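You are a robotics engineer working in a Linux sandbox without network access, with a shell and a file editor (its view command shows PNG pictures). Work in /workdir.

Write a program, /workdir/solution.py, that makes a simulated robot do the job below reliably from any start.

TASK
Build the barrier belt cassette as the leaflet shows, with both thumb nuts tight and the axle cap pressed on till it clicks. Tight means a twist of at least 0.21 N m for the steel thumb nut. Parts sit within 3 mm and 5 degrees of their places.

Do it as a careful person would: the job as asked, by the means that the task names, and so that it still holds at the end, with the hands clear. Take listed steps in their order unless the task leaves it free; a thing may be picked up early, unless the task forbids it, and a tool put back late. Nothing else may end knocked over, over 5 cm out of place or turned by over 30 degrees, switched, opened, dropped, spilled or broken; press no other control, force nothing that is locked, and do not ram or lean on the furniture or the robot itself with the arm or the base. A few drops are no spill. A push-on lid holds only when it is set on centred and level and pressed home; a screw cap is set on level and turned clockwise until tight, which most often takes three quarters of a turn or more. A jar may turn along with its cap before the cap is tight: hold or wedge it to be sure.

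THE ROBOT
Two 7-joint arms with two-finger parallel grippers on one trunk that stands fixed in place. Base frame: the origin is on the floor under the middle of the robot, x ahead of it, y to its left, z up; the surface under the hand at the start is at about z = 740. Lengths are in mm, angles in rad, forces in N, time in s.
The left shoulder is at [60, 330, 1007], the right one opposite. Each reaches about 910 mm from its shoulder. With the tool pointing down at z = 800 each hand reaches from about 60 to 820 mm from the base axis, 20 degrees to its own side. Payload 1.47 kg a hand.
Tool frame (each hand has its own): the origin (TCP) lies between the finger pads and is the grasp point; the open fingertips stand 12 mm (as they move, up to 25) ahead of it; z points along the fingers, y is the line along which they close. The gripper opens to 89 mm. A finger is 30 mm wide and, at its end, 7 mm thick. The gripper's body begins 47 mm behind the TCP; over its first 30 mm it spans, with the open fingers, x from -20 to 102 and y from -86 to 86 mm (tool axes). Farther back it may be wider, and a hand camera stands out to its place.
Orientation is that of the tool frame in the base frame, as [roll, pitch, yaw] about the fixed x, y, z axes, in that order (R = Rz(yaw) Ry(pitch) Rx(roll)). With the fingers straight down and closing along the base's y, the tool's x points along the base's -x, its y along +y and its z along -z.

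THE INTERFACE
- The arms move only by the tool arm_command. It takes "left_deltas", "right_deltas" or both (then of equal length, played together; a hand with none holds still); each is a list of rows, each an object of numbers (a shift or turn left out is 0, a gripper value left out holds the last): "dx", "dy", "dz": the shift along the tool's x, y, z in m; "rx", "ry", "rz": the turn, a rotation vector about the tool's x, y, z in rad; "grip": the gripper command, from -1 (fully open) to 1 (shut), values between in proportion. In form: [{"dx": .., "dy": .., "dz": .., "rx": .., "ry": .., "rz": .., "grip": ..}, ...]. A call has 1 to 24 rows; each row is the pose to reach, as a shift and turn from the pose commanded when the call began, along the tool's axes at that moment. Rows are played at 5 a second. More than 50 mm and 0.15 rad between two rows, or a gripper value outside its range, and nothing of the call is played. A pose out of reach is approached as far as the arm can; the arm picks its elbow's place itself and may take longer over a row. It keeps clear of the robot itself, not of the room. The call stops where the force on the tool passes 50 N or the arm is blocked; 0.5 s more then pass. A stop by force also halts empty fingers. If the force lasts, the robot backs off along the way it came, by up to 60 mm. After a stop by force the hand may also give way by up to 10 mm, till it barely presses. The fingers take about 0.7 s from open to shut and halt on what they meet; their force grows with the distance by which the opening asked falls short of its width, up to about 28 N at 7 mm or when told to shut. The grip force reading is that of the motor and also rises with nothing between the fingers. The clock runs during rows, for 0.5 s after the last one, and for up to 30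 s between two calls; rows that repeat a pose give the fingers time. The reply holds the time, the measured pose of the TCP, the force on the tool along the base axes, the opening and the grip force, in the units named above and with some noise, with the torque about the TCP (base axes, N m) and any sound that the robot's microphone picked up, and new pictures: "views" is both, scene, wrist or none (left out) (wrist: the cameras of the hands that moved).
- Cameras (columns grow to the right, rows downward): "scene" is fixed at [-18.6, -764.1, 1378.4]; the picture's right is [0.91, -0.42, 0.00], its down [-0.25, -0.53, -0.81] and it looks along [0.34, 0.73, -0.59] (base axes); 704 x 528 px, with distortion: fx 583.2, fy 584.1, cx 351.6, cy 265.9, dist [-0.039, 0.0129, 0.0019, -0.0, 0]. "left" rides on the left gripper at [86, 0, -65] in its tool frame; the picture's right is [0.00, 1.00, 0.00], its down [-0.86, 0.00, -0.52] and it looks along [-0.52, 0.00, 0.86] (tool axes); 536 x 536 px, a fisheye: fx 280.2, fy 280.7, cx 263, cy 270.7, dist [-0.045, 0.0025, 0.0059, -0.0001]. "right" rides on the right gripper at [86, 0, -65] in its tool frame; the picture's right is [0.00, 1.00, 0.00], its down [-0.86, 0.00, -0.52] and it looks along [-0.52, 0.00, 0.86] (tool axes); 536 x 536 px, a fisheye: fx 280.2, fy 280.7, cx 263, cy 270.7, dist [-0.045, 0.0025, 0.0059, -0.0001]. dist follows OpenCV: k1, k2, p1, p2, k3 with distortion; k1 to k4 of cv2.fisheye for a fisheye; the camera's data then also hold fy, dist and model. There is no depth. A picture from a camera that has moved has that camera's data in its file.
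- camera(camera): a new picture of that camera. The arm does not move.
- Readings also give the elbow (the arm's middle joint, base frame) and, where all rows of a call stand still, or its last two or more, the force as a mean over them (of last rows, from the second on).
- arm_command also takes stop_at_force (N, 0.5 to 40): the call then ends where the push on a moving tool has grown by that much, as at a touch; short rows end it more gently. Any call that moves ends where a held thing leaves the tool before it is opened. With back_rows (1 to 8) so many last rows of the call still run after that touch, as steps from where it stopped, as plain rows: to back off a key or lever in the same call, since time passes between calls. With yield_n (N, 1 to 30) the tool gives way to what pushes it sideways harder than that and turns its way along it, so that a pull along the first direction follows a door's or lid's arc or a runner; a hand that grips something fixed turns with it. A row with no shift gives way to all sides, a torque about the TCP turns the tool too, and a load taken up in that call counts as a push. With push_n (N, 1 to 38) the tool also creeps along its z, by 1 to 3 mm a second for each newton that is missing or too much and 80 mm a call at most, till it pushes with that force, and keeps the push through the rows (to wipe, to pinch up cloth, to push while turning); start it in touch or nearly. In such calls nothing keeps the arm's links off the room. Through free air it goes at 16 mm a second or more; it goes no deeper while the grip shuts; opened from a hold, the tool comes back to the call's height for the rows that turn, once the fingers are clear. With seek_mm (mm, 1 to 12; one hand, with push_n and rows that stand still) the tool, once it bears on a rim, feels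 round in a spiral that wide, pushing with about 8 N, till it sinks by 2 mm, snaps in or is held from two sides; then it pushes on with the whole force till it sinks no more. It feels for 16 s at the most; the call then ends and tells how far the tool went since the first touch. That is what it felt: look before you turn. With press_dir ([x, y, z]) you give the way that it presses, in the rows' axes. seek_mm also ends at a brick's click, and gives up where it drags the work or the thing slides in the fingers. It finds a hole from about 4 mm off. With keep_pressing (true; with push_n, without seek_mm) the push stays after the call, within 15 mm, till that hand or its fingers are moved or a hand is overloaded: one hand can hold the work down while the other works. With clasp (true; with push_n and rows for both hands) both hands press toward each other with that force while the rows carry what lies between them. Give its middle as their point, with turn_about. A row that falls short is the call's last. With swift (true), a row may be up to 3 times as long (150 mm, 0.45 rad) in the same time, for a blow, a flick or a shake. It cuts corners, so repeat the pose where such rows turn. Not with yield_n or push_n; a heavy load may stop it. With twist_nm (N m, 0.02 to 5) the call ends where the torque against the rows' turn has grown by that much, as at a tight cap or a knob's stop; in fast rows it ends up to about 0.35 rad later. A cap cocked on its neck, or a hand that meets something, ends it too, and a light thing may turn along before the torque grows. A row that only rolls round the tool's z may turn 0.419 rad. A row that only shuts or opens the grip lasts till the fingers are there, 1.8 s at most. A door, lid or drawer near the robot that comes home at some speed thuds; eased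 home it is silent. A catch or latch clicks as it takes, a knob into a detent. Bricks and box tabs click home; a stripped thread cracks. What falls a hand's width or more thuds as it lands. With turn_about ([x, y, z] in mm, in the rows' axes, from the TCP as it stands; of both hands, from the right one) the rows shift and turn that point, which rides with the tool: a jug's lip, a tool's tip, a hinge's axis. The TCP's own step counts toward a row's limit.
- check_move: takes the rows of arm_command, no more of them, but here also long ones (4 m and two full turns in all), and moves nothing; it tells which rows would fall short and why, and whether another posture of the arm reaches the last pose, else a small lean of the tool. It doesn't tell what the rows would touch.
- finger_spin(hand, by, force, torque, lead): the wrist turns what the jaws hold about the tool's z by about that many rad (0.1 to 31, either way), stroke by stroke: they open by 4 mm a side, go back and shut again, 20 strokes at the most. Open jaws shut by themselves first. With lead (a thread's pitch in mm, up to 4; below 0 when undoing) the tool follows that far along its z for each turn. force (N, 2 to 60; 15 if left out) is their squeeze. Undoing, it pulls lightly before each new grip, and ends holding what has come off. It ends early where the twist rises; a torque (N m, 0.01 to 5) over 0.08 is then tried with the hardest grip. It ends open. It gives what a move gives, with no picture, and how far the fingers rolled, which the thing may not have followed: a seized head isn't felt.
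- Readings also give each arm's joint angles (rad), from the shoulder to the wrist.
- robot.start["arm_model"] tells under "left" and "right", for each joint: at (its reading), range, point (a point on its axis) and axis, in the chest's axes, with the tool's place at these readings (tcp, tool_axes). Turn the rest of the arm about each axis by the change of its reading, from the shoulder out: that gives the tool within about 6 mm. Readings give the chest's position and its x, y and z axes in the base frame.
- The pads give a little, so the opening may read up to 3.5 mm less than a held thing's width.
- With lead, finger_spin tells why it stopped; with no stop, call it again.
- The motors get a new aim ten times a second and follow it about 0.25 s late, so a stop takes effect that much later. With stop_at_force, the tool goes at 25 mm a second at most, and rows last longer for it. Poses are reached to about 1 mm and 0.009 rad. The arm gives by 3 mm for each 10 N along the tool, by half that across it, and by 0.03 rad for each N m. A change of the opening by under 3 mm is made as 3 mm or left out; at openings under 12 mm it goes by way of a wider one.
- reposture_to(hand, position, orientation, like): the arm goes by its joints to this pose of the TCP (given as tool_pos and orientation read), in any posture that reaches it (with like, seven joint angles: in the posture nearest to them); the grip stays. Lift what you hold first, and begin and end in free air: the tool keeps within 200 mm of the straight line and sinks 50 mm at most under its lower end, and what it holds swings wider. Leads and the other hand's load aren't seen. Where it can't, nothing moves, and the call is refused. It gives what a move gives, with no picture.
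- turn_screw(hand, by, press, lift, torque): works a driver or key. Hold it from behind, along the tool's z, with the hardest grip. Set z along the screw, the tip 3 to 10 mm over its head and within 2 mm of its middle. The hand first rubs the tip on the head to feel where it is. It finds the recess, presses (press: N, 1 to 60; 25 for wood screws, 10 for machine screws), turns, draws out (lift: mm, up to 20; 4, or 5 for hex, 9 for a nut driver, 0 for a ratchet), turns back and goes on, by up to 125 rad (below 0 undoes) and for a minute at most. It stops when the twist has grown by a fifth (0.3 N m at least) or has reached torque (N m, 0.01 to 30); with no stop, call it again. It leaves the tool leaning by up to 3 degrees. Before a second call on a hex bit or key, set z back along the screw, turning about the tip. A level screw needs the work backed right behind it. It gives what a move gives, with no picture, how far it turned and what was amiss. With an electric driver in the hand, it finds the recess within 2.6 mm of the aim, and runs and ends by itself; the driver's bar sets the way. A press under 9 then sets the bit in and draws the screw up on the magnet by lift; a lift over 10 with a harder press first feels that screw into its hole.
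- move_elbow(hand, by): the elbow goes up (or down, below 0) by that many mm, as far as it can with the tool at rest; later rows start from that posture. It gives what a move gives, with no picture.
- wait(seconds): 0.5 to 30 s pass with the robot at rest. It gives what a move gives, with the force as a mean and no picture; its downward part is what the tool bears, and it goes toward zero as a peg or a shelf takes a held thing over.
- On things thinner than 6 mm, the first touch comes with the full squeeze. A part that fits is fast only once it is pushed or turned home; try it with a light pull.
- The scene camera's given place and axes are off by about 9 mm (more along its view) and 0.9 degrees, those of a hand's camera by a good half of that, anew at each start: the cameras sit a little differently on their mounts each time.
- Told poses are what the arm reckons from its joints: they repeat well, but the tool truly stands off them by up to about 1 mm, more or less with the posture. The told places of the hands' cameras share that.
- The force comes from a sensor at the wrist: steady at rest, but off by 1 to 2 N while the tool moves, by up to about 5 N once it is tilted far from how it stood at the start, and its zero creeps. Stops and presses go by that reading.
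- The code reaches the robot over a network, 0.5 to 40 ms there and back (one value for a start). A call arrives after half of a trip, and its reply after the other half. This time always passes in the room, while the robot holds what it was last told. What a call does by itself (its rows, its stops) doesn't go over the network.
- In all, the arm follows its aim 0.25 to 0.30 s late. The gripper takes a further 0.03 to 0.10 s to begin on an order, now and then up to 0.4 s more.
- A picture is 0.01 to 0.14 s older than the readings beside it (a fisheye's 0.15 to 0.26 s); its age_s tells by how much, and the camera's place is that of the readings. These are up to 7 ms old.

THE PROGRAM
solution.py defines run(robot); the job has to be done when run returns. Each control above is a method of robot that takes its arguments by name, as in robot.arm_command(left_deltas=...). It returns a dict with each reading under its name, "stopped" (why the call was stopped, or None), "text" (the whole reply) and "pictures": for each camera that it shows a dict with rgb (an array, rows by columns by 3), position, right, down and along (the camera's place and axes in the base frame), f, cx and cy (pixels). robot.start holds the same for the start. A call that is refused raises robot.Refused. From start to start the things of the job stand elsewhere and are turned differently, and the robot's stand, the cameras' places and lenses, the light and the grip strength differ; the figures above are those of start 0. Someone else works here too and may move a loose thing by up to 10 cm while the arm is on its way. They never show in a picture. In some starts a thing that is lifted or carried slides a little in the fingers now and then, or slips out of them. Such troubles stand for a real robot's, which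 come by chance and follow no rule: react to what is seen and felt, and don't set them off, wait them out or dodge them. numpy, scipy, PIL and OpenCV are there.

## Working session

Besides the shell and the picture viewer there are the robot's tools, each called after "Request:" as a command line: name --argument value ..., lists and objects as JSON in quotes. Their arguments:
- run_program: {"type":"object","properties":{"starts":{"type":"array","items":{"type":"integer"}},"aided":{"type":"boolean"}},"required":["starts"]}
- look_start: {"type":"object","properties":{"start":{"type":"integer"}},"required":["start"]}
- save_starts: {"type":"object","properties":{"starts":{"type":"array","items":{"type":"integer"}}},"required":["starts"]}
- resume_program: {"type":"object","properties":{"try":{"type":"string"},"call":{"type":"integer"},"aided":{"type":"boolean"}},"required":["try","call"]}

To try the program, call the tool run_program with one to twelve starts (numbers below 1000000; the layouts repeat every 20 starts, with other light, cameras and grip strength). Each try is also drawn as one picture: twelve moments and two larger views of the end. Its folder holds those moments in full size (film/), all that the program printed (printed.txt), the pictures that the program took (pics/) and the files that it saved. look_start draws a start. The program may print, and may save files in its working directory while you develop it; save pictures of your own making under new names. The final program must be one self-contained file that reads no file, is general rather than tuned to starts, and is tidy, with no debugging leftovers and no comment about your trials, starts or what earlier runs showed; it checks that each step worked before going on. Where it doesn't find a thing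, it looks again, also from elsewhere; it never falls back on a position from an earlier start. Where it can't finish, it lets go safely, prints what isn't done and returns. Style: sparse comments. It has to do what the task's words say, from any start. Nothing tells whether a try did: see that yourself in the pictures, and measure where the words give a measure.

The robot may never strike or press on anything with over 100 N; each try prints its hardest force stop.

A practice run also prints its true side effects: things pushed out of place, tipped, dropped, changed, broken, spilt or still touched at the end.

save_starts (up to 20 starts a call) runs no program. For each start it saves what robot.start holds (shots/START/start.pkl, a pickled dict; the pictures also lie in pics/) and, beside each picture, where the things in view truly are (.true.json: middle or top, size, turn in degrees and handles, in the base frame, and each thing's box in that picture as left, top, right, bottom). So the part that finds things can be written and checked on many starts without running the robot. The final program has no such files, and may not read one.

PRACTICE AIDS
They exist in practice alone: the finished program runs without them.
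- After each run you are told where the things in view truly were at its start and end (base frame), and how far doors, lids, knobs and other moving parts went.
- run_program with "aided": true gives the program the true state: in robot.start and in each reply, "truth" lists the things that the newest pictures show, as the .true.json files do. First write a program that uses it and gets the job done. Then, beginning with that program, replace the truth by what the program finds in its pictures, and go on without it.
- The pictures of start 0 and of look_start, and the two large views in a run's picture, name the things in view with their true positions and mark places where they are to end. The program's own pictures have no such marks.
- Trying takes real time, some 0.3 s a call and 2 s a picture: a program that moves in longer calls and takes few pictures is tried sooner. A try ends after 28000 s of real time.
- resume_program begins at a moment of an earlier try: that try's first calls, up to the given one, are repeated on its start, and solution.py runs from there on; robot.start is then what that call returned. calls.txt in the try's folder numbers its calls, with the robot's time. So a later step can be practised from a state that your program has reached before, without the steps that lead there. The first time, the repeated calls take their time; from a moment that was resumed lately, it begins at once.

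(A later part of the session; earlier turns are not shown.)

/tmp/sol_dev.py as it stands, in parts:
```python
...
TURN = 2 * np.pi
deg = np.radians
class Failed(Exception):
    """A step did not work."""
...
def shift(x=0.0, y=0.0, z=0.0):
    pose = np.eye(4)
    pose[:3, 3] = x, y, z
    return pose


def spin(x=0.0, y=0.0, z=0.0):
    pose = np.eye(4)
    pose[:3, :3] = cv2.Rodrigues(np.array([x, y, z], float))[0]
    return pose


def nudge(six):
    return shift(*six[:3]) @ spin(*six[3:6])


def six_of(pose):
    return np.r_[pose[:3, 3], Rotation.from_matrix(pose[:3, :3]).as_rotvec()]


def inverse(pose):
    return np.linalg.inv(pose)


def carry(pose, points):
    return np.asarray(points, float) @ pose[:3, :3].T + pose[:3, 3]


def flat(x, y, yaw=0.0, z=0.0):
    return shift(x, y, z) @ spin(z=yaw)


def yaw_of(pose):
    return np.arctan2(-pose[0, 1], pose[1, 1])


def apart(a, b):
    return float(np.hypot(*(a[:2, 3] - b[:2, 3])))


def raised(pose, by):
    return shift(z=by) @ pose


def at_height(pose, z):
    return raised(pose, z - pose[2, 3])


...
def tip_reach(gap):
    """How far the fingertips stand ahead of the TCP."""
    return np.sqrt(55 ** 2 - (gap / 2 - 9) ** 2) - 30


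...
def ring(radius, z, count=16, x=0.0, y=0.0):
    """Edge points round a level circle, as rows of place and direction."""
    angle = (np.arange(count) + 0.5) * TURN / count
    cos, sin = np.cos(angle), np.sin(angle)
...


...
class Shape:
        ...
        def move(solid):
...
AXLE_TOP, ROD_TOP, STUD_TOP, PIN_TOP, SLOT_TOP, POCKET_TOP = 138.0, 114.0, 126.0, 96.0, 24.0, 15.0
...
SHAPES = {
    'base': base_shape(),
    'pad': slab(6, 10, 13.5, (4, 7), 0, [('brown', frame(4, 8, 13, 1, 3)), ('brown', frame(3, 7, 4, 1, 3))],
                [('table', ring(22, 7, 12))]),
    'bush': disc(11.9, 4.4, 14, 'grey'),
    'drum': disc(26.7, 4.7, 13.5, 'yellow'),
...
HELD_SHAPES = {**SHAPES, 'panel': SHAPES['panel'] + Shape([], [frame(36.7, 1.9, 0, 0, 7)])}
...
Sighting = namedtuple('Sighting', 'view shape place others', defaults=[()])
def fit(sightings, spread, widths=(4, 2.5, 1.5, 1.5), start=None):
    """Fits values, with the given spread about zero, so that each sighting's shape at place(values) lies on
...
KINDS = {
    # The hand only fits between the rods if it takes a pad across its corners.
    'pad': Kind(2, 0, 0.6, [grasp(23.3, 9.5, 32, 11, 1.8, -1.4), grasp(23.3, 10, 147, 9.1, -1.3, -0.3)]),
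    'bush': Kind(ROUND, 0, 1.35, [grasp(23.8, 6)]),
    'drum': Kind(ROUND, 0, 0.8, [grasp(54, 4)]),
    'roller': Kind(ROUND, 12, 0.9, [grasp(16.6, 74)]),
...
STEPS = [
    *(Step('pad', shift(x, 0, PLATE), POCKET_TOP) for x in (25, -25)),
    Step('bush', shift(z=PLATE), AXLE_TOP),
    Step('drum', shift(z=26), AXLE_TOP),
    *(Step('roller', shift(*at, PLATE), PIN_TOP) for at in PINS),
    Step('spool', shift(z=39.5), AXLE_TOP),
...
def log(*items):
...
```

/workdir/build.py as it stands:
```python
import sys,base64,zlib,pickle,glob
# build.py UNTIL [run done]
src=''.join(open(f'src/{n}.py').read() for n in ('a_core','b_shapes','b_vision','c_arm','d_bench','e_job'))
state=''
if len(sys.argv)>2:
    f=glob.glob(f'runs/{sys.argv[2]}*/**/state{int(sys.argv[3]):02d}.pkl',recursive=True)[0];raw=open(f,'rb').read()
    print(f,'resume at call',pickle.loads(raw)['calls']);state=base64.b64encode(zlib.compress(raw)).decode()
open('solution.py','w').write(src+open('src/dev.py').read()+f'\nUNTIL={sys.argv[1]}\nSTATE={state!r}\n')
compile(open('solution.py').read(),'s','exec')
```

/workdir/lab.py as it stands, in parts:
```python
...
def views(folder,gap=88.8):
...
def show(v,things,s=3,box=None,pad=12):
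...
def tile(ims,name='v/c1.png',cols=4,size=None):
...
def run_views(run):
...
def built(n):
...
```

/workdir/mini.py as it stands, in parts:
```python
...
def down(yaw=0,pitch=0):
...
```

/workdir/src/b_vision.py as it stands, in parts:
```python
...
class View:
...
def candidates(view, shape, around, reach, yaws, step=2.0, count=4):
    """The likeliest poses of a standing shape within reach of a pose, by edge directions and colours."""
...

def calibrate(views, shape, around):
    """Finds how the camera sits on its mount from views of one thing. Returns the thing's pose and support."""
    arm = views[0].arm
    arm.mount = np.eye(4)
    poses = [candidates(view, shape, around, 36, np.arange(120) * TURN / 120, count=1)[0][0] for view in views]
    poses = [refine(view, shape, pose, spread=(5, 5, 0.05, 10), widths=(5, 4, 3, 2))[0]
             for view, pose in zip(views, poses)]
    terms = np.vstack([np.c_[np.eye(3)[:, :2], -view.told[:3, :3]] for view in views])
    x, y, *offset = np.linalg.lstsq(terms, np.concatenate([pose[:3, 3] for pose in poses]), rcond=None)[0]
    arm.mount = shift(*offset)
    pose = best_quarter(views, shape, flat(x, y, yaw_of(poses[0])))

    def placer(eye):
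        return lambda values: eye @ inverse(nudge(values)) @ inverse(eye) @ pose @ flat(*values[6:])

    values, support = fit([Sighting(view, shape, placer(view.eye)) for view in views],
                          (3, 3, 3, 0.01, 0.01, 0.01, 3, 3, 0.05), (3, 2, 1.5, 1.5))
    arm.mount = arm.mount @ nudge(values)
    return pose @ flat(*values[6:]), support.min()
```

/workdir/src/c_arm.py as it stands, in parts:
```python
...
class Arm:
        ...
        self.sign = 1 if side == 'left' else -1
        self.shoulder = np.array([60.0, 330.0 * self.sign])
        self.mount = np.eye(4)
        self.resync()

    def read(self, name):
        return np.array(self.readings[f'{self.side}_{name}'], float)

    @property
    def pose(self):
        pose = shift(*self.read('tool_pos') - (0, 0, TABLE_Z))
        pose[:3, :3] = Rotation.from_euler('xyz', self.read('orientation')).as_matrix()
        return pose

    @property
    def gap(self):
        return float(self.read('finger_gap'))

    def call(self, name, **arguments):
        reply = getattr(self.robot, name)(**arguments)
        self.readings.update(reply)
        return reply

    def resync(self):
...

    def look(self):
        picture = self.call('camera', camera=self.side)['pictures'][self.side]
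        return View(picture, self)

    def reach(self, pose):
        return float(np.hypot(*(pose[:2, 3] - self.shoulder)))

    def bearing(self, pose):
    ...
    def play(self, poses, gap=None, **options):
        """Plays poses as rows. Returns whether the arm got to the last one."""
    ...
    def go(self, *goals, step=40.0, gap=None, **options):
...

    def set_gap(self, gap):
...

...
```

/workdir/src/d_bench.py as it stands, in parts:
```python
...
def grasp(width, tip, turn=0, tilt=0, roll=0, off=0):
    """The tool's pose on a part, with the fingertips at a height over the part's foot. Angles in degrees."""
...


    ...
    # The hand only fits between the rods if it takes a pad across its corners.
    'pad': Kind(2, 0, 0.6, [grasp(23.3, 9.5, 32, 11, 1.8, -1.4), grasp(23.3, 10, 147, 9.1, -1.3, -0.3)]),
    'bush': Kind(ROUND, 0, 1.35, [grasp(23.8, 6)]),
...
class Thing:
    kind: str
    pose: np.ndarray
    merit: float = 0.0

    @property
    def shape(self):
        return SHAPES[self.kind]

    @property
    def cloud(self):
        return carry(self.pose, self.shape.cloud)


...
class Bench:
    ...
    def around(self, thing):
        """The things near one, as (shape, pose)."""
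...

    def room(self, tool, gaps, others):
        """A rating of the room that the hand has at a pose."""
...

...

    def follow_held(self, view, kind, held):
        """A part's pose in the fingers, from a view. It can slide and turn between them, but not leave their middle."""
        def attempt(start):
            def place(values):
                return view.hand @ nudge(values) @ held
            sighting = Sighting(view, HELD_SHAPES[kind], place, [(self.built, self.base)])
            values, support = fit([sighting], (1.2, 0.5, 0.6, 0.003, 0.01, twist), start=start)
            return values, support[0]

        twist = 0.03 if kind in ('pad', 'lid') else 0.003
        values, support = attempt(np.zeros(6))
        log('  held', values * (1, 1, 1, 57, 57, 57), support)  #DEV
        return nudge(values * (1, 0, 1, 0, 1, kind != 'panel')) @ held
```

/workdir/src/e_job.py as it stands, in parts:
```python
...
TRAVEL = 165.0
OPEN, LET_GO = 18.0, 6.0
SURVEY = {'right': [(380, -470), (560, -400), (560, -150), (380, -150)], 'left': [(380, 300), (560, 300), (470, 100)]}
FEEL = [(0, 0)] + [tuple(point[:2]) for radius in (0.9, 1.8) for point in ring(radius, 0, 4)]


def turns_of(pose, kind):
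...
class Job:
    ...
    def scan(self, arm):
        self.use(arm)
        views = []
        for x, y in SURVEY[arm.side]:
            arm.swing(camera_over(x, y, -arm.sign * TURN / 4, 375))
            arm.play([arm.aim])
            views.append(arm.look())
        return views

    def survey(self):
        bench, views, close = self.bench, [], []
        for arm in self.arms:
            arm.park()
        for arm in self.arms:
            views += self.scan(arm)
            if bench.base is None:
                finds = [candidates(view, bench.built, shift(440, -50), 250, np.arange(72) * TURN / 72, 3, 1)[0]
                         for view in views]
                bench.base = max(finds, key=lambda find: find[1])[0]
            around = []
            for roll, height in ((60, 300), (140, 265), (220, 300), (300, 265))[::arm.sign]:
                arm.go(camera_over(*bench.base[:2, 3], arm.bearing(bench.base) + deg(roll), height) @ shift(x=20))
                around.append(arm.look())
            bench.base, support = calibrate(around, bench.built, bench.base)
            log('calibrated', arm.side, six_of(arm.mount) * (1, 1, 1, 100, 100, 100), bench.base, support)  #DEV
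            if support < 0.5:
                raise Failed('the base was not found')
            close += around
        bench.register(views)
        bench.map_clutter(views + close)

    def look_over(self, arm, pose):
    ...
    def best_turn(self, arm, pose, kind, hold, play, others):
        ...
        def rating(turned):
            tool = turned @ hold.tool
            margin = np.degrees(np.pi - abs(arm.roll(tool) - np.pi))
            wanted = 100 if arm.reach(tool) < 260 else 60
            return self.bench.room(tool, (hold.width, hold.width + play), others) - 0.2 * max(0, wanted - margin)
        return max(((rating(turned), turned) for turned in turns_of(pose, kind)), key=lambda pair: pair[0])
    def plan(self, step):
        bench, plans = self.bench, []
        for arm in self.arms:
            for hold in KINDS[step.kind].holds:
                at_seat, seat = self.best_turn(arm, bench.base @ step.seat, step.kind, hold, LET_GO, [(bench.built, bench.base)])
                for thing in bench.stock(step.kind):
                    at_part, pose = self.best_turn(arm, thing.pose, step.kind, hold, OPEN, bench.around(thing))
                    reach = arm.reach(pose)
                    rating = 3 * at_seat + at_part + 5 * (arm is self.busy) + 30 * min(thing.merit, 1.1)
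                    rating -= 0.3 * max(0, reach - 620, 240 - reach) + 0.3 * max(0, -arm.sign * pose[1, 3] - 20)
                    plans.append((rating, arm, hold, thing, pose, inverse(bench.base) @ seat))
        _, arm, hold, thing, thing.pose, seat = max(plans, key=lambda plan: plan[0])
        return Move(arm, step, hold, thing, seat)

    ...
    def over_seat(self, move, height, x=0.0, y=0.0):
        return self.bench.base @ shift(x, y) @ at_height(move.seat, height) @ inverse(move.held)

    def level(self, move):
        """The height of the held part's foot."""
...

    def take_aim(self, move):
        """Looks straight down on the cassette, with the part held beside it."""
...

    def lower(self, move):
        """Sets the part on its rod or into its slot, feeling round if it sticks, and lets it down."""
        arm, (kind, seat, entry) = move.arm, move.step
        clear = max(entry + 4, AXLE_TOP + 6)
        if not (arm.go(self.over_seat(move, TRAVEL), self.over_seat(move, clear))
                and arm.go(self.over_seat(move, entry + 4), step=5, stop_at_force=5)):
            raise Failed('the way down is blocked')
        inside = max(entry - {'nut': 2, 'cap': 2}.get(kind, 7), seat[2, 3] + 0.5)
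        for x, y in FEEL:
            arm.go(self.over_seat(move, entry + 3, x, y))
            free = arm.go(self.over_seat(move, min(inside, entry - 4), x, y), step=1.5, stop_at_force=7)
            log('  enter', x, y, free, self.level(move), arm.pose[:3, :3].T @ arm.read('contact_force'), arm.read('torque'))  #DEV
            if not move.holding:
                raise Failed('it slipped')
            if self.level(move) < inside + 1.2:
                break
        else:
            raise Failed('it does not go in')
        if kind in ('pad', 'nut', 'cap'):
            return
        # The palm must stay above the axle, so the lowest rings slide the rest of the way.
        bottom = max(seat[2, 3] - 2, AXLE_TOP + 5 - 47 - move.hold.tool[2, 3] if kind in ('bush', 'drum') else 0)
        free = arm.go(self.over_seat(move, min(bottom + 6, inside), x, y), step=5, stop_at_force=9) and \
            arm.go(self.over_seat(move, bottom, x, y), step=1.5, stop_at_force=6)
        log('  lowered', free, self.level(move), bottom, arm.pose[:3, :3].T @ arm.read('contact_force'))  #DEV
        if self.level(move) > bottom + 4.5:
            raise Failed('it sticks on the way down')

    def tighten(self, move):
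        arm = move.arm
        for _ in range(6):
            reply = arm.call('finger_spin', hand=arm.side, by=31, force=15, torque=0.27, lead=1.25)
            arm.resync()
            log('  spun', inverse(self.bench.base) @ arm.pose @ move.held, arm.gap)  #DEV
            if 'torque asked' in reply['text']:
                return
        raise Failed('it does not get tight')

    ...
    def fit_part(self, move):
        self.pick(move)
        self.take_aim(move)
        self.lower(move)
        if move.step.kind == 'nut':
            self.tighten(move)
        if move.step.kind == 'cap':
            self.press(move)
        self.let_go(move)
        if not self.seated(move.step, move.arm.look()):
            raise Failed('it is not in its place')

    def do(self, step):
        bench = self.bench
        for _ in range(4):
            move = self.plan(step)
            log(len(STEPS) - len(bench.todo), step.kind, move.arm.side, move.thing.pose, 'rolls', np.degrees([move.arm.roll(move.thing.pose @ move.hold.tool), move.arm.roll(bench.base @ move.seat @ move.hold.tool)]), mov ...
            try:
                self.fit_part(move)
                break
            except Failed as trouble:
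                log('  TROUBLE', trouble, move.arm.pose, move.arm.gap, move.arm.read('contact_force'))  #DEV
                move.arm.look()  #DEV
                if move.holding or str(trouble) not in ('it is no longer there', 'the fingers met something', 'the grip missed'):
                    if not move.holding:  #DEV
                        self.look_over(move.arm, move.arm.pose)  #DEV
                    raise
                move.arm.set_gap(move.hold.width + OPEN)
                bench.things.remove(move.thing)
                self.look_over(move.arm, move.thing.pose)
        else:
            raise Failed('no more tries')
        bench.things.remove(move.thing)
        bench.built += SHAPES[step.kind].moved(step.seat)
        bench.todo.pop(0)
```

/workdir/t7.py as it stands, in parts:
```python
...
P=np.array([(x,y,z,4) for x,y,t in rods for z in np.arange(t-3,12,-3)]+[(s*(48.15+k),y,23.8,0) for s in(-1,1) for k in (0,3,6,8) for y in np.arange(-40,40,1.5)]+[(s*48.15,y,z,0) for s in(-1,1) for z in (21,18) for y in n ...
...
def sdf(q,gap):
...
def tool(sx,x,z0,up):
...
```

```bash
cd /workdir; cat runs/016*/log.txt
```

```text
park True
left 239 -336 90 True every row is in reach 
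left 239 -336 180 True every row is in reach 
left 236 -286 90 True left hand would fall short: row 1 (row 1: the arm would meet the other arm; short by 175.0 mm and 0.0 rad; another posture of the arm reaches the last pose) 
left 236 -286 180 True every row is in reach 
park True
left 239 -336 90 True left hand would fall short: row 1 (row 1: the arm would meet the other arm; short by 179.0 mm and 0.0 rad; another posture of the arm reaches the last pose) 
left 239 -336 180 True every row is in reach 
left 236 -286 90 False left hand would fall short: row 1 (row 1: the arm would meet the other arm; short by 199.0 mm and 1.257 rad; another posture of the arm reaches the last pose) 
left 236 -286 180 False left hand would fall short: row 1 (row 1: the arm would meet the other arm; short by 199.0 mm and 0.297 rad; another posture of the arm reaches the last pose) 
park True
right 249 249 90 True every row is in reach 
right 249 249 180 True every row is in reach 
right 239 336 90 True every row is in reach 
right 239 336 180 True every row is in reach 
park True
right 249 249 90 True every row is in reach 
right 249 249 180 False right hand would fall short: row 1 (row 1: the arm would meet the other arm; short by 130.0 mm and 0.227 rad; another posture of the arm reaches the last pose) 
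right 239 336 90 True every row is in reach 
right 239 336 180 True every row is in reach 
right 239 -336 90 0 True [-0.06 -1.16  0.02  2.88  0.02  1.42  1.55] every row is in reach 
right 239 -336 180 0 True [-0.02 -1.16 -0.01  2.88 -0.01  1.42  0.01] every row is in reach 
right 239 -336 180 12 True [-0.02 -1.48 -0.01  3.02 -0.01  1.39  0.01] right hand would fall short: row 1 (row 1: joint 2, 4 at its end (1 is at the shoulder); short by 105.0 mm and 0.0 rad; another posture of the arm reaches the last pose) 
right 239 -336 180 -12 True [-0.02 -0.89 -0.01  2.75 -0.01  1.49  0.01] every row is in reach 
left 239 336 90 0 True [-0.01 -1.16 -0.02  2.88 -0.02  1.42 -1.56] every row is in reach 
left 239 336 180 0 True [-0.04 -1.16  0.01  2.88  0.01  1.42 -0.01] every row is in reach 
left 239 336 180 12 True [-0.04 -1.48  0.01  3.01  0.01  1.4  -0.01] left hand would fall short: row 1 (row 1: joint 2, 4 at its end (1 is at the shoulder); short by 105.0 mm and 0.0 rad; another posture of the arm reaches the last pose) 
left 239 336 180 -12 True [-0.05 -0.89  0.01  2.75  0.01  1.49 -0.01] every row is in reach 
```

```bash
cd /workdir; grep -h "pad\|enter" runs/008*/log.txt | head -8 | cut -c1-150; cat > t13.py <<'E'
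from lab import *
ims=[]
for run,c,n,base in (('014_start1',78,0,flat(503.4,38.9,deg(-166.7))),('014_start2',89,1,flat(342.8,-160.3,deg(-63.1)))):
    v=run_views(run)[c];seat=STEPS[n].seat;held=inverse(KINDS['pad'].holds[n].tool);b=built(n)
    anchor=base@seat
    place=lambda x:anchor@nudge(x)@inverse(seat)
    x,s=fit([Sighting(v,b,place,[(SHAPES['pad'],v.hand@held)])],(1.5,1.5,1,.006,.006,.01),(4,2.5,1.5,1.5));print(x*(1,1,1,57,57,57),s)
    B=place(x)
    piv=shift(z=22.5)
    pl=lambda x:v.hand@piv@nudge(x)@inverse(piv)@held
    best=[]
    for ry in (-.3,-.15,0,.15,.3):
      for dx in (-1.5,0,1.5):
        y,s=fit([Sighting(v,SHAPES['pad'],pl,[(b,B)])],(2,.7,1,.01,.15,.05),start=(dx,0,0,0,ry,0));best.append((s[0],y))
    s,y=max(best,key=lambda a:a[0]);print(y*(1,1,1,57,57,57),s,six_of(inverse(B@seat)@pl(y))*(1,1,1,57,57,57))
    ims+=[show(v,[(b,B),(SHAPES['pad'],pl(y))],5,(200,240,340,380)),show(v,[(b,B),(SHAPES['pad'],pl(y))],1.75,(68,40,468,440))]
tile(ims,cols=2)
E
python3 t13.py
```

```text
[43] 0 pad right (317.2 -426.8 0.0 @177.0) rolls [226.29  68.5 ] 70.60
[48]   near pad (317.2 -426.1 0.0 @-1.5) 2.24
[50]   near pad (315.9 -426.4 0.0 @-3.3) 1.58
[69] 1 pad right (465.2 -428.8 0.0 @-72.4) rolls [ 90.85 195.28] 115.70
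[73]   near pad (463.7 -429.4 0.0 @108.7) 2.04
[75]   near pad (463.6 -428.8 0.0 @107.5) 1.50
[ 0.32 -0.93 -0.27 -0.13  0.2   0.05] [0.76]
[ 1.53 -0.74 -0.24 -0.02  3.12  2.43] 0.5294117647058824 [-2.38 -2.78  4.75 -1.72  2.37 -1.81]
[-0.15 -0.5  -0.88 -0.25 -0.44  0.07] [0.71]
[-0.63  0.69 -0.61  0.1   2.09  0.02] 0.6285714285714286 [ 0.03 -0.78 33.75 -0.81 -1.57  0.76]
```

View /workdir/v/c1.png

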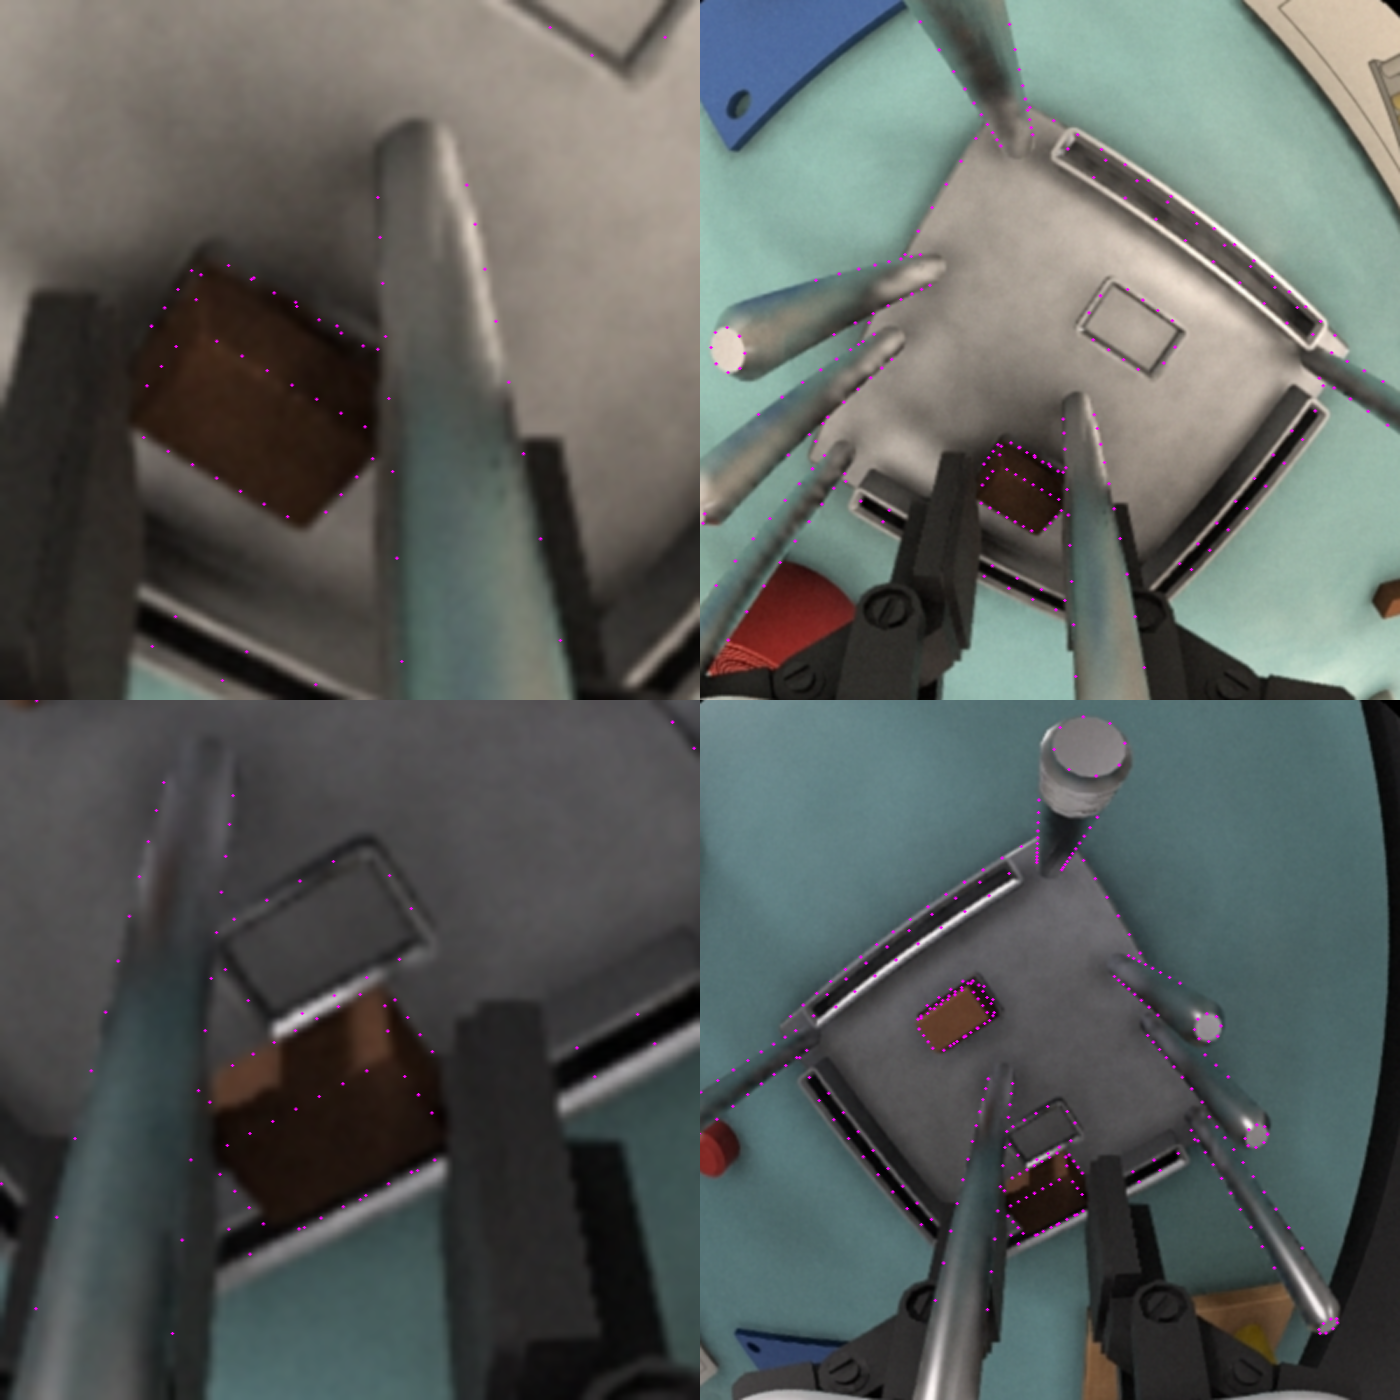

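```bash
cd /workdir; cat > t14.py <<'E'
from t7 import *
def table(sx,x,up):
    print('pad',sx,x,up)
    for H in (13.3,16,19,23):
        T,w=tool(sx,x,H,up);o=shift(25*sx,0,H)
        for lean in (-1,-.5,0,.5,1,1.5) if H==13.3 else (0,):
            ax=T[:3,1]*deg(lean);TT=o@spin(*ax)@inverse(o)@T
            q=carry(inverse(TT),P[:,:3]);D={k:d-P[:,3] for k,d in sdf(q,w).items()};res={}
            for k,d in D.items():
                for i in np.argsort(d):
                    if d[i]>3.5: break
                    key=(k,)+(tuple(P[i,:2].astype(int).tolist()) if P[i,3] else ('slot',))
                    res.setdefault(key,round(float(d[i]),1))
            print(' ',H,lean,res)
table(1,(32,11,-1.4,1.8),9.5);table(-1,(147,9.1,-.3,-1.3),10)
E
python3 t14.py
```

```text
pad 1 (32, 11, -1.4, 1.8) 9.5
  13.3 -1 {('body', 0, 0): 0.6, ('body', 49, -49): 2.3, ('fing', 0, 0): 1.0, ('fing', 'slot'): 1.6}
  13.3 -0.5 {('body', 0, 0): 1.4, ('body', 49, -49): 2.3, ('fing', 0, 0): 1.2, ('fing', 'slot'): 1.5}
  13.3 0 {('body', 0, 0): 2.1, ('body', 49, -49): 2.3, ('body', 49, 49): 2.8, ('fing', 0, 0): 1.3, ('fing', 'slot'): 1.4}
  13.3 0.5 {('body', 49, 49): 1.9, ('body', 49, -49): 2.3, ('body', 0, 0): 2.9, ('fing', 'slot'): 1.4, ('fing', 0, 0): 1.4}
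  13.3 1 {('body', 49, 49): 0.9, ('body', 49, -49): 2.3, ('fing', 'slot'): 1.3, ('fing', 0, 0): 1.5}
  13.3 1.5 {('body', 49, 49): -0.1, ('body', 49, -49): 2.3, ('fing', 'slot'): 1.2, ('fing', 0, 0): 1.5}
  16 0 {('body', 0, 0): 2.1, ('body', 49, -49): 2.3, ('fing', 0, 0): 1.2, ('fing', 'slot'): 1.9}
  19 0 {('body', 0, 0): 2.1, ('body', 49, -49): 2.3, ('fing', 0, 0): 1.2, ('fing', 'slot'): 3.3}
  23 0 {('body', 0, 0): 2.0, ('body', 49, -49): 2.3, ('fing', 0, 0): 1.2}
pad -1 (147, 9.1, -0.3, -1.3) 10
  13.3 -1 {('body', 0, 0): -1.1, ('body', -49, -49): 1.5, ('body', -49, 49): 3.4, ('fing', 'slot'): 0.9, ('fing', 0, 0): 1.8}
  13.3 -0.5 {('body', 0, 0): -0.4, ('body', -49, -49): 1.5, ('body', -49, 49): 2.3, ('fing', 'slot'): 0.8, ('fing', 0, 0): 1.9}
  13.3 0 {('body', 0, 0): 0.4, ('body', -49, 49): 1.3, ('body', -49, -49): 1.5, ('fing', 'slot'): 0.7, ('fing', 0, 0): 2.0}
  13.3 0.5 {('body', -49, 49): 0.2, ('body', 0, 0): 1.2, ('body', -49, -49): 1.5, ('fing', 'slot'): 0.6, ('fing', 0, 0): 2.1}
  13.3 1 {('body', -49, 49): -0.9, ('body', -49, -49): 1.5, ('body', 0, 0): 1.9, ('fing', 'slot'): 0.5, ('fing', 0, 0): 2.2}
  13.3 1.5 {('body', -49, 49): -2.0, ('body', -49, -49): 1.5, ('body', 0, 0): 2.6, ('fing', 'slot'): 0.4, ('fing', 0, 0): 2.3}
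  16 0 {('body', 0, 0): 0.4, ('body', -49, -49): 1.5, ('body', -49, 49): 2.3, ('fing', 'slot'): 1.1, ('fing', 0, 0): 2.0}
  19 0 {('body', 0, 0): 0.4, ('body', -49, -49): 1.5, ('fing', 0, 0): 2.0, ('fing', 'slot'): 3.5}
  23 0 {('body', 0, 0): 0.3, ('body', -49, -49): 1.5, ('fing', 0, 0): 1.9}
```

```bash
cd /workdir; python3 - <<'E'
import re
p='src/b_vision.py';s=open(p).read()
s=s.replace('''def calibrate(views, shape, around):
    """Finds how the camera sits on its mount from views of one thing. Returns the thing's pose and support."""''','''def calibrate(views, far_views, shape, around):
    """Finds how the camera sits on its mount from views of one thing. Returns the thing's pose and support."""''')
s=s.replace('''    values, support = fit([Sighting(view, shape, placer(view.eye)) for view in views],
                          (3, 3, 3, 0.01, 0.01, 0.01, 3, 3, 0.05), (3, 2, 1.5, 1.5))
    arm.mount = arm.mount @ nudge(values)
    return pose @ flat(*values[6:]), support.min()
''','''    for used in (views, views + [view for view in far_views if apart(view.eye, pose) < 330]):
        values, support = fit([Sighting(view, shape, placer(view.eye)) for view in used],
                              (3, 3, 3, 0.01, 0.01, 0.01, 3, 3, 0.05), (3, 2, 1.5, 1.5))
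        arm.mount, pose = arm.mount @ nudge(values), pose @ flat(*values[6:])
    return pose, support[:len(views)].min()
''')
open(p,'w').write(s)

p='src/d_bench.py';s=open(p).read()
s=s.replace("grasp(23.3, 10, 147, 9.1, -1.3, -0.3)","grasp(23.3, 10, 147, 9.45, -1.3, -0.3)")
i=s.index('    def follow_held')
s=s[:i]+'''    def follow_seat(self, view, seat, others):
        """Corrects the base's pose from close by, so that it is right at one seat whatever the camera's tilt."""
        def place(values):
            return self.base @ seat @ nudge(values) @ inverse(seat)
        values, support = fit([Sighting(view, self.built, place, others)], (1.5, 1.5, 1, 0.006, 0.006, 0.01))
        log('  seat', values * (1, 1, 1, 57, 57, 57), support)  #DEV
        if support[0] > 0.5:
            self.base = place(values * (1, 1, 1, 0, 0, 1))

    def follow_held(self, view, kind, held):
        """A part's pose in the fingers, from a view. It can slide and turn between them, but not leave their middle."""
        pivot = shift(z=tip_reach(view.gap) - 5)

        def moved(values):
            return pivot @ nudge(values) @ inverse(pivot) @ held

        sighting = Sighting(view, HELD_SHAPES[kind], lambda values: view.hand @ moved(values), [(self.built, self.base)])
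        twist = 0.03 if kind in ('pad', 'lid') else 0.003
        values, support = fit([sighting], (1.2, 0.5, 0.6, 0.003, 0.01, twist))
        log('  held', values * (1, 1, 1, 57, 57, 57), support)  #DEV
        if kind == 'pad':
            # The hand has no room to make up for a pad's tilt.
            change = inverse(held) @ moved(values)
            return held @ flat(*change[:2, 3], yaw_of(change), change[2, 3])
        return moved(values * (1, 1, 1, 0, 1, kind == 'lid'))
'''
open(p,'w').write(s)

p='src/e_job.py';s=open(p).read()
s=s.replace('''FEEL = [(0, 0)] + [tuple(point[:2]) for radius in (0.9, 1.8) for point in ring(radius, 0, 4)]
''','''FEEL = [(0, 0)] + [tuple(point[:2]) for radius in (0.9, 1.8) for point in ring(radius, 0, 4)]
TAPS = [(0, 0), (0, 0), (0.6, 0), (-0.6, 0), (0, 0.6), (0, -0.6), (1.2, 0), (-1.2, 0)] + FEEL[1:5]
''')
s=s.replace('''            views += self.scan(arm)
            if bench.base is None:
                finds = [candidates(view, bench.built, shift(440, -50), 250, np.arange(72) * TURN / 72, 3, 1)[0]
                         for view in views]''','''            wide = self.scan(arm)
            if bench.base is None:
                finds = [candidates(view, bench.built, shift(440, -50), 250, np.arange(72) * TURN / 72, 3, 1)[0]
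                         for view in wide]''')
s=s.replace('''                around.append(arm.look())
            bench.base, support = calibrate(around, bench.built, bench.base)''','''                around.append(arm.look())
            bench.base, support = calibrate(around, wide, bench.built, bench.base)''')
s=s.replace('''            close += around
''','''            views, close = views + wide, close + around
''')
s=s.replace('''            arm.play([arm.aim])
            views.append''','''            views.append''')
s=s.replace('''            wanted = 100 if arm.reach(tool) < 260 else 60
            return self.bench.room(tool, (hold.width, hold.width + play), others) - 0.2 * max(0, wanted - margin)''','''            reach = arm.reach(tool)
            cramp = 0.2 * max(0, (100 if reach < 260 else 60) - margin) + 0.3 * max(0, reach - 620, 240 - reach)
            return self.bench.room(tool, (hold.width, hold.width + play), others) - cramp - max(0, 185 - reach)''')
s=s.replace('''                    reach = arm.reach(pose)
''','')
s=s.replace("rating -= 0.3 * max(0, reach - 620, 240 - reach) + 0.3 * max(0, -arm.sign * pose[1, 3] - 20)","rating -= 0.3 * max(0, -arm.sign * pose[1, 3] - 20) + 100 * thing.missed.count(arm)")
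s=s.replace('''        return self.bench.base @ shift(x, y) @ at_height(move.seat, height) @ inverse(move.held)''','''        return self.bench.base @ at_height(move.seat, height) @ inverse(move.held) @ shift(x, y)''')
i=s.index('    def lower(self, move):');j=s.index('    def tighten')
s=s[:i]+'''    def descend(self, move, height, aside=0.0):
        arm = move.arm
        if not (arm.go(self.over_seat(move, TRAVEL, aside), self.over_seat(move, AXLE_TOP + 6, aside))
                and arm.go(self.over_seat(move, height, aside), step=5, stop_at_force=5)):
            raise Failed('the way down is blocked')

    def tap_in(self, move):
        """Taps a pad down till it finds its pocket, lightly so that it doesn't turn in the fingers."""
        arm, rim = move.arm, move.step.entry
        self.descend(move, rim + 15, aside=-3)
        free = arm.force
        for x, y in TAPS:
            arm.go(self.over_seat(move, rim + 8, x, y), self.over_seat(move, rim + 4, x, y))
            arm.resync()
            view = arm.look()
            self.bench.follow_seat(view, move.seat, [(SHAPES['pad'], view.hand @ move.held)])
            hover = arm.force
            if abs(hover[0] - free[0]) > 1.2:
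                # The palm rubs on a rod.
                move.held = move.held @ spin(*move.hold.tool[:3, 1] * deg(0.4) * np.sign(hover[0] - free[0]))
            rows = [self.over_seat(move, rim + 1.2, x, y)]
            torque = arm.read('torque')  #DEV
            for depth in (1.2, 2.4, 3.6):
                arm.play(rows + [self.over_seat(move, rim - depth, x, y)] * 2)
                rows = []
                log('  tap', x, y, depth, six_of(inverse(self.bench.base @ move.seat) @ arm.pose @ move.held) * (1, 1, 1, 57, 57, 57), 'hover', hover - free, 'F', arm.force - hover, 'T', arm.pose[:3, :3].T @ (arm.read('torque') - torque))  #DEV
                if hover[2] - arm.force[2] > 2:
                    break
            if not move.holding:
                raise Failed('it slipped')
            if self.level(move) < rim - 1.3:
                arm.look()  #DEV
                return
        raise Failed('it does not go in')

    def feed_on(self, move):
        """Sets a part on its rod or into its slot, feeling round if it sticks, and lets it down."""
        arm, (kind, seat, entry) = move.arm, move.step
        self.descend(move, entry + 4)
        inside = max(entry - {'nut': 2, 'cap': 2}.get(kind, 7), seat[2, 3] + 0.5)
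        for x, y in FEEL:
            arm.go(self.over_seat(move, entry + 3, x, y))
            free = arm.go(self.over_seat(move, min(inside, entry - 4), x, y), step=1.5, stop_at_force=7)
            log('  enter', x, y, free, self.level(move), arm.force, arm.read('torque'))  #DEV
            if not move.holding:
                raise Failed('it slipped')
            if self.level(move) < inside + 1.2:
                break
        else:
            raise Failed('it does not go in')
        if kind in ('nut', 'cap'):
            return
        # The palm must stay above the axle, so the lowest rings slide the rest of the way.
        bottom = max(seat[2, 3] - 2, AXLE_TOP + 5 - 47 - move.hold.tool[2, 3] if kind in ('bush', 'drum') else 0)
        free = arm.go(self.over_seat(move, min(bottom + 6, inside), x, y), step=5, stop_at_force=9) and \\
            arm.go(self.over_seat(move, bottom, x, y), step=1.5, stop_at_force=6)
        log('  lowered', free, self.level(move), bottom, arm.force)  #DEV
        if self.level(move) > bottom + 4.5:
            raise Failed('it sticks on the way down')

    def insert(self, move):
        for _ in range(3):
            try:
                self.take_aim(move)
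                return self.tap_in(move) if move.step.kind == 'pad' else self.feed_on(move)
            except Failed as trouble:
                log('  trouble', trouble, move.arm.pose, move.arm.gap, move.arm.force)  #DEV
                move.arm.look()  #DEV
                if not move.holding:
                    raise
                if self.level(move) < TRAVEL - 5:
                    move.arm.go(raised(move.arm.aim, TRAVEL - self.level(move)), step=5, stop_at_force=12)
        raise Failed('it does not go in')

'''+s[j:]
s=s.replace('''        self.take_aim(move)
        self.lower(move)
        if move.step''','''        self.insert(move)
        if move.step''')
s=s.replace('''                if move.holding or str(trouble) not in ('it is no longer there', 'the fingers met something', 'the grip missed'):
                    if not move.holding:  #DEV
                        self.look_over(move.arm, move.arm.pose)  #DEV
                    raise
                move.arm.set_gap(move.hold.width + OPEN)
                bench.things.remove(move.thing)
                self.look_over(move.arm, move.thing.pose)
''','''                if move.holding or str(trouble) in ('it is not in its place',):
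                    raise
                if str(trouble) == 'the way to it is blocked':
                    move.thing.missed.append(move.arm)
                    continue
                where = move.thing.pose if move.held is None else move.arm.pose
                move.arm.set_gap(move.hold.width + OPEN)
                bench.things.remove(move.thing)
                self.look_over(move.arm, where)
''')
open(p,'w').write(s)

p='src/d_bench.py';s=open(p).read()
s=s.replace('''    merit: float = 0.0
''','''    merit: float = 0.0
    missed: list = field(default_factory=list)
''')
open(p,'w').write(s)
p='src/c_arm.py';s=open(p).read()
s=s.replace('''    def call(self, name''','''    @property
    def force(self):
        """The force on the tool along its own axes."""
        return self.read('contact_force') @ self.pose[:3, :3]

    def call(self, name''')
s=s.replace('''    def look(self):
        picture''','''    def look(self):
        self.play([self.aim])
        picture''')
s=s.replace('''    def reach(self, pose):
        return float(np.hypot(*(pose[:2, 3] - self.shoulder)))''','''    def reach(self, pose):
        """How far out from the shoulder the wrist stands."""
        return float(np.hypot(*(carry(pose, (0, 0, -247))[:2] - self.shoulder)))''')
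open(p,'w').write(s)
E
python3 build.py 2
```

```text
(no output)
```

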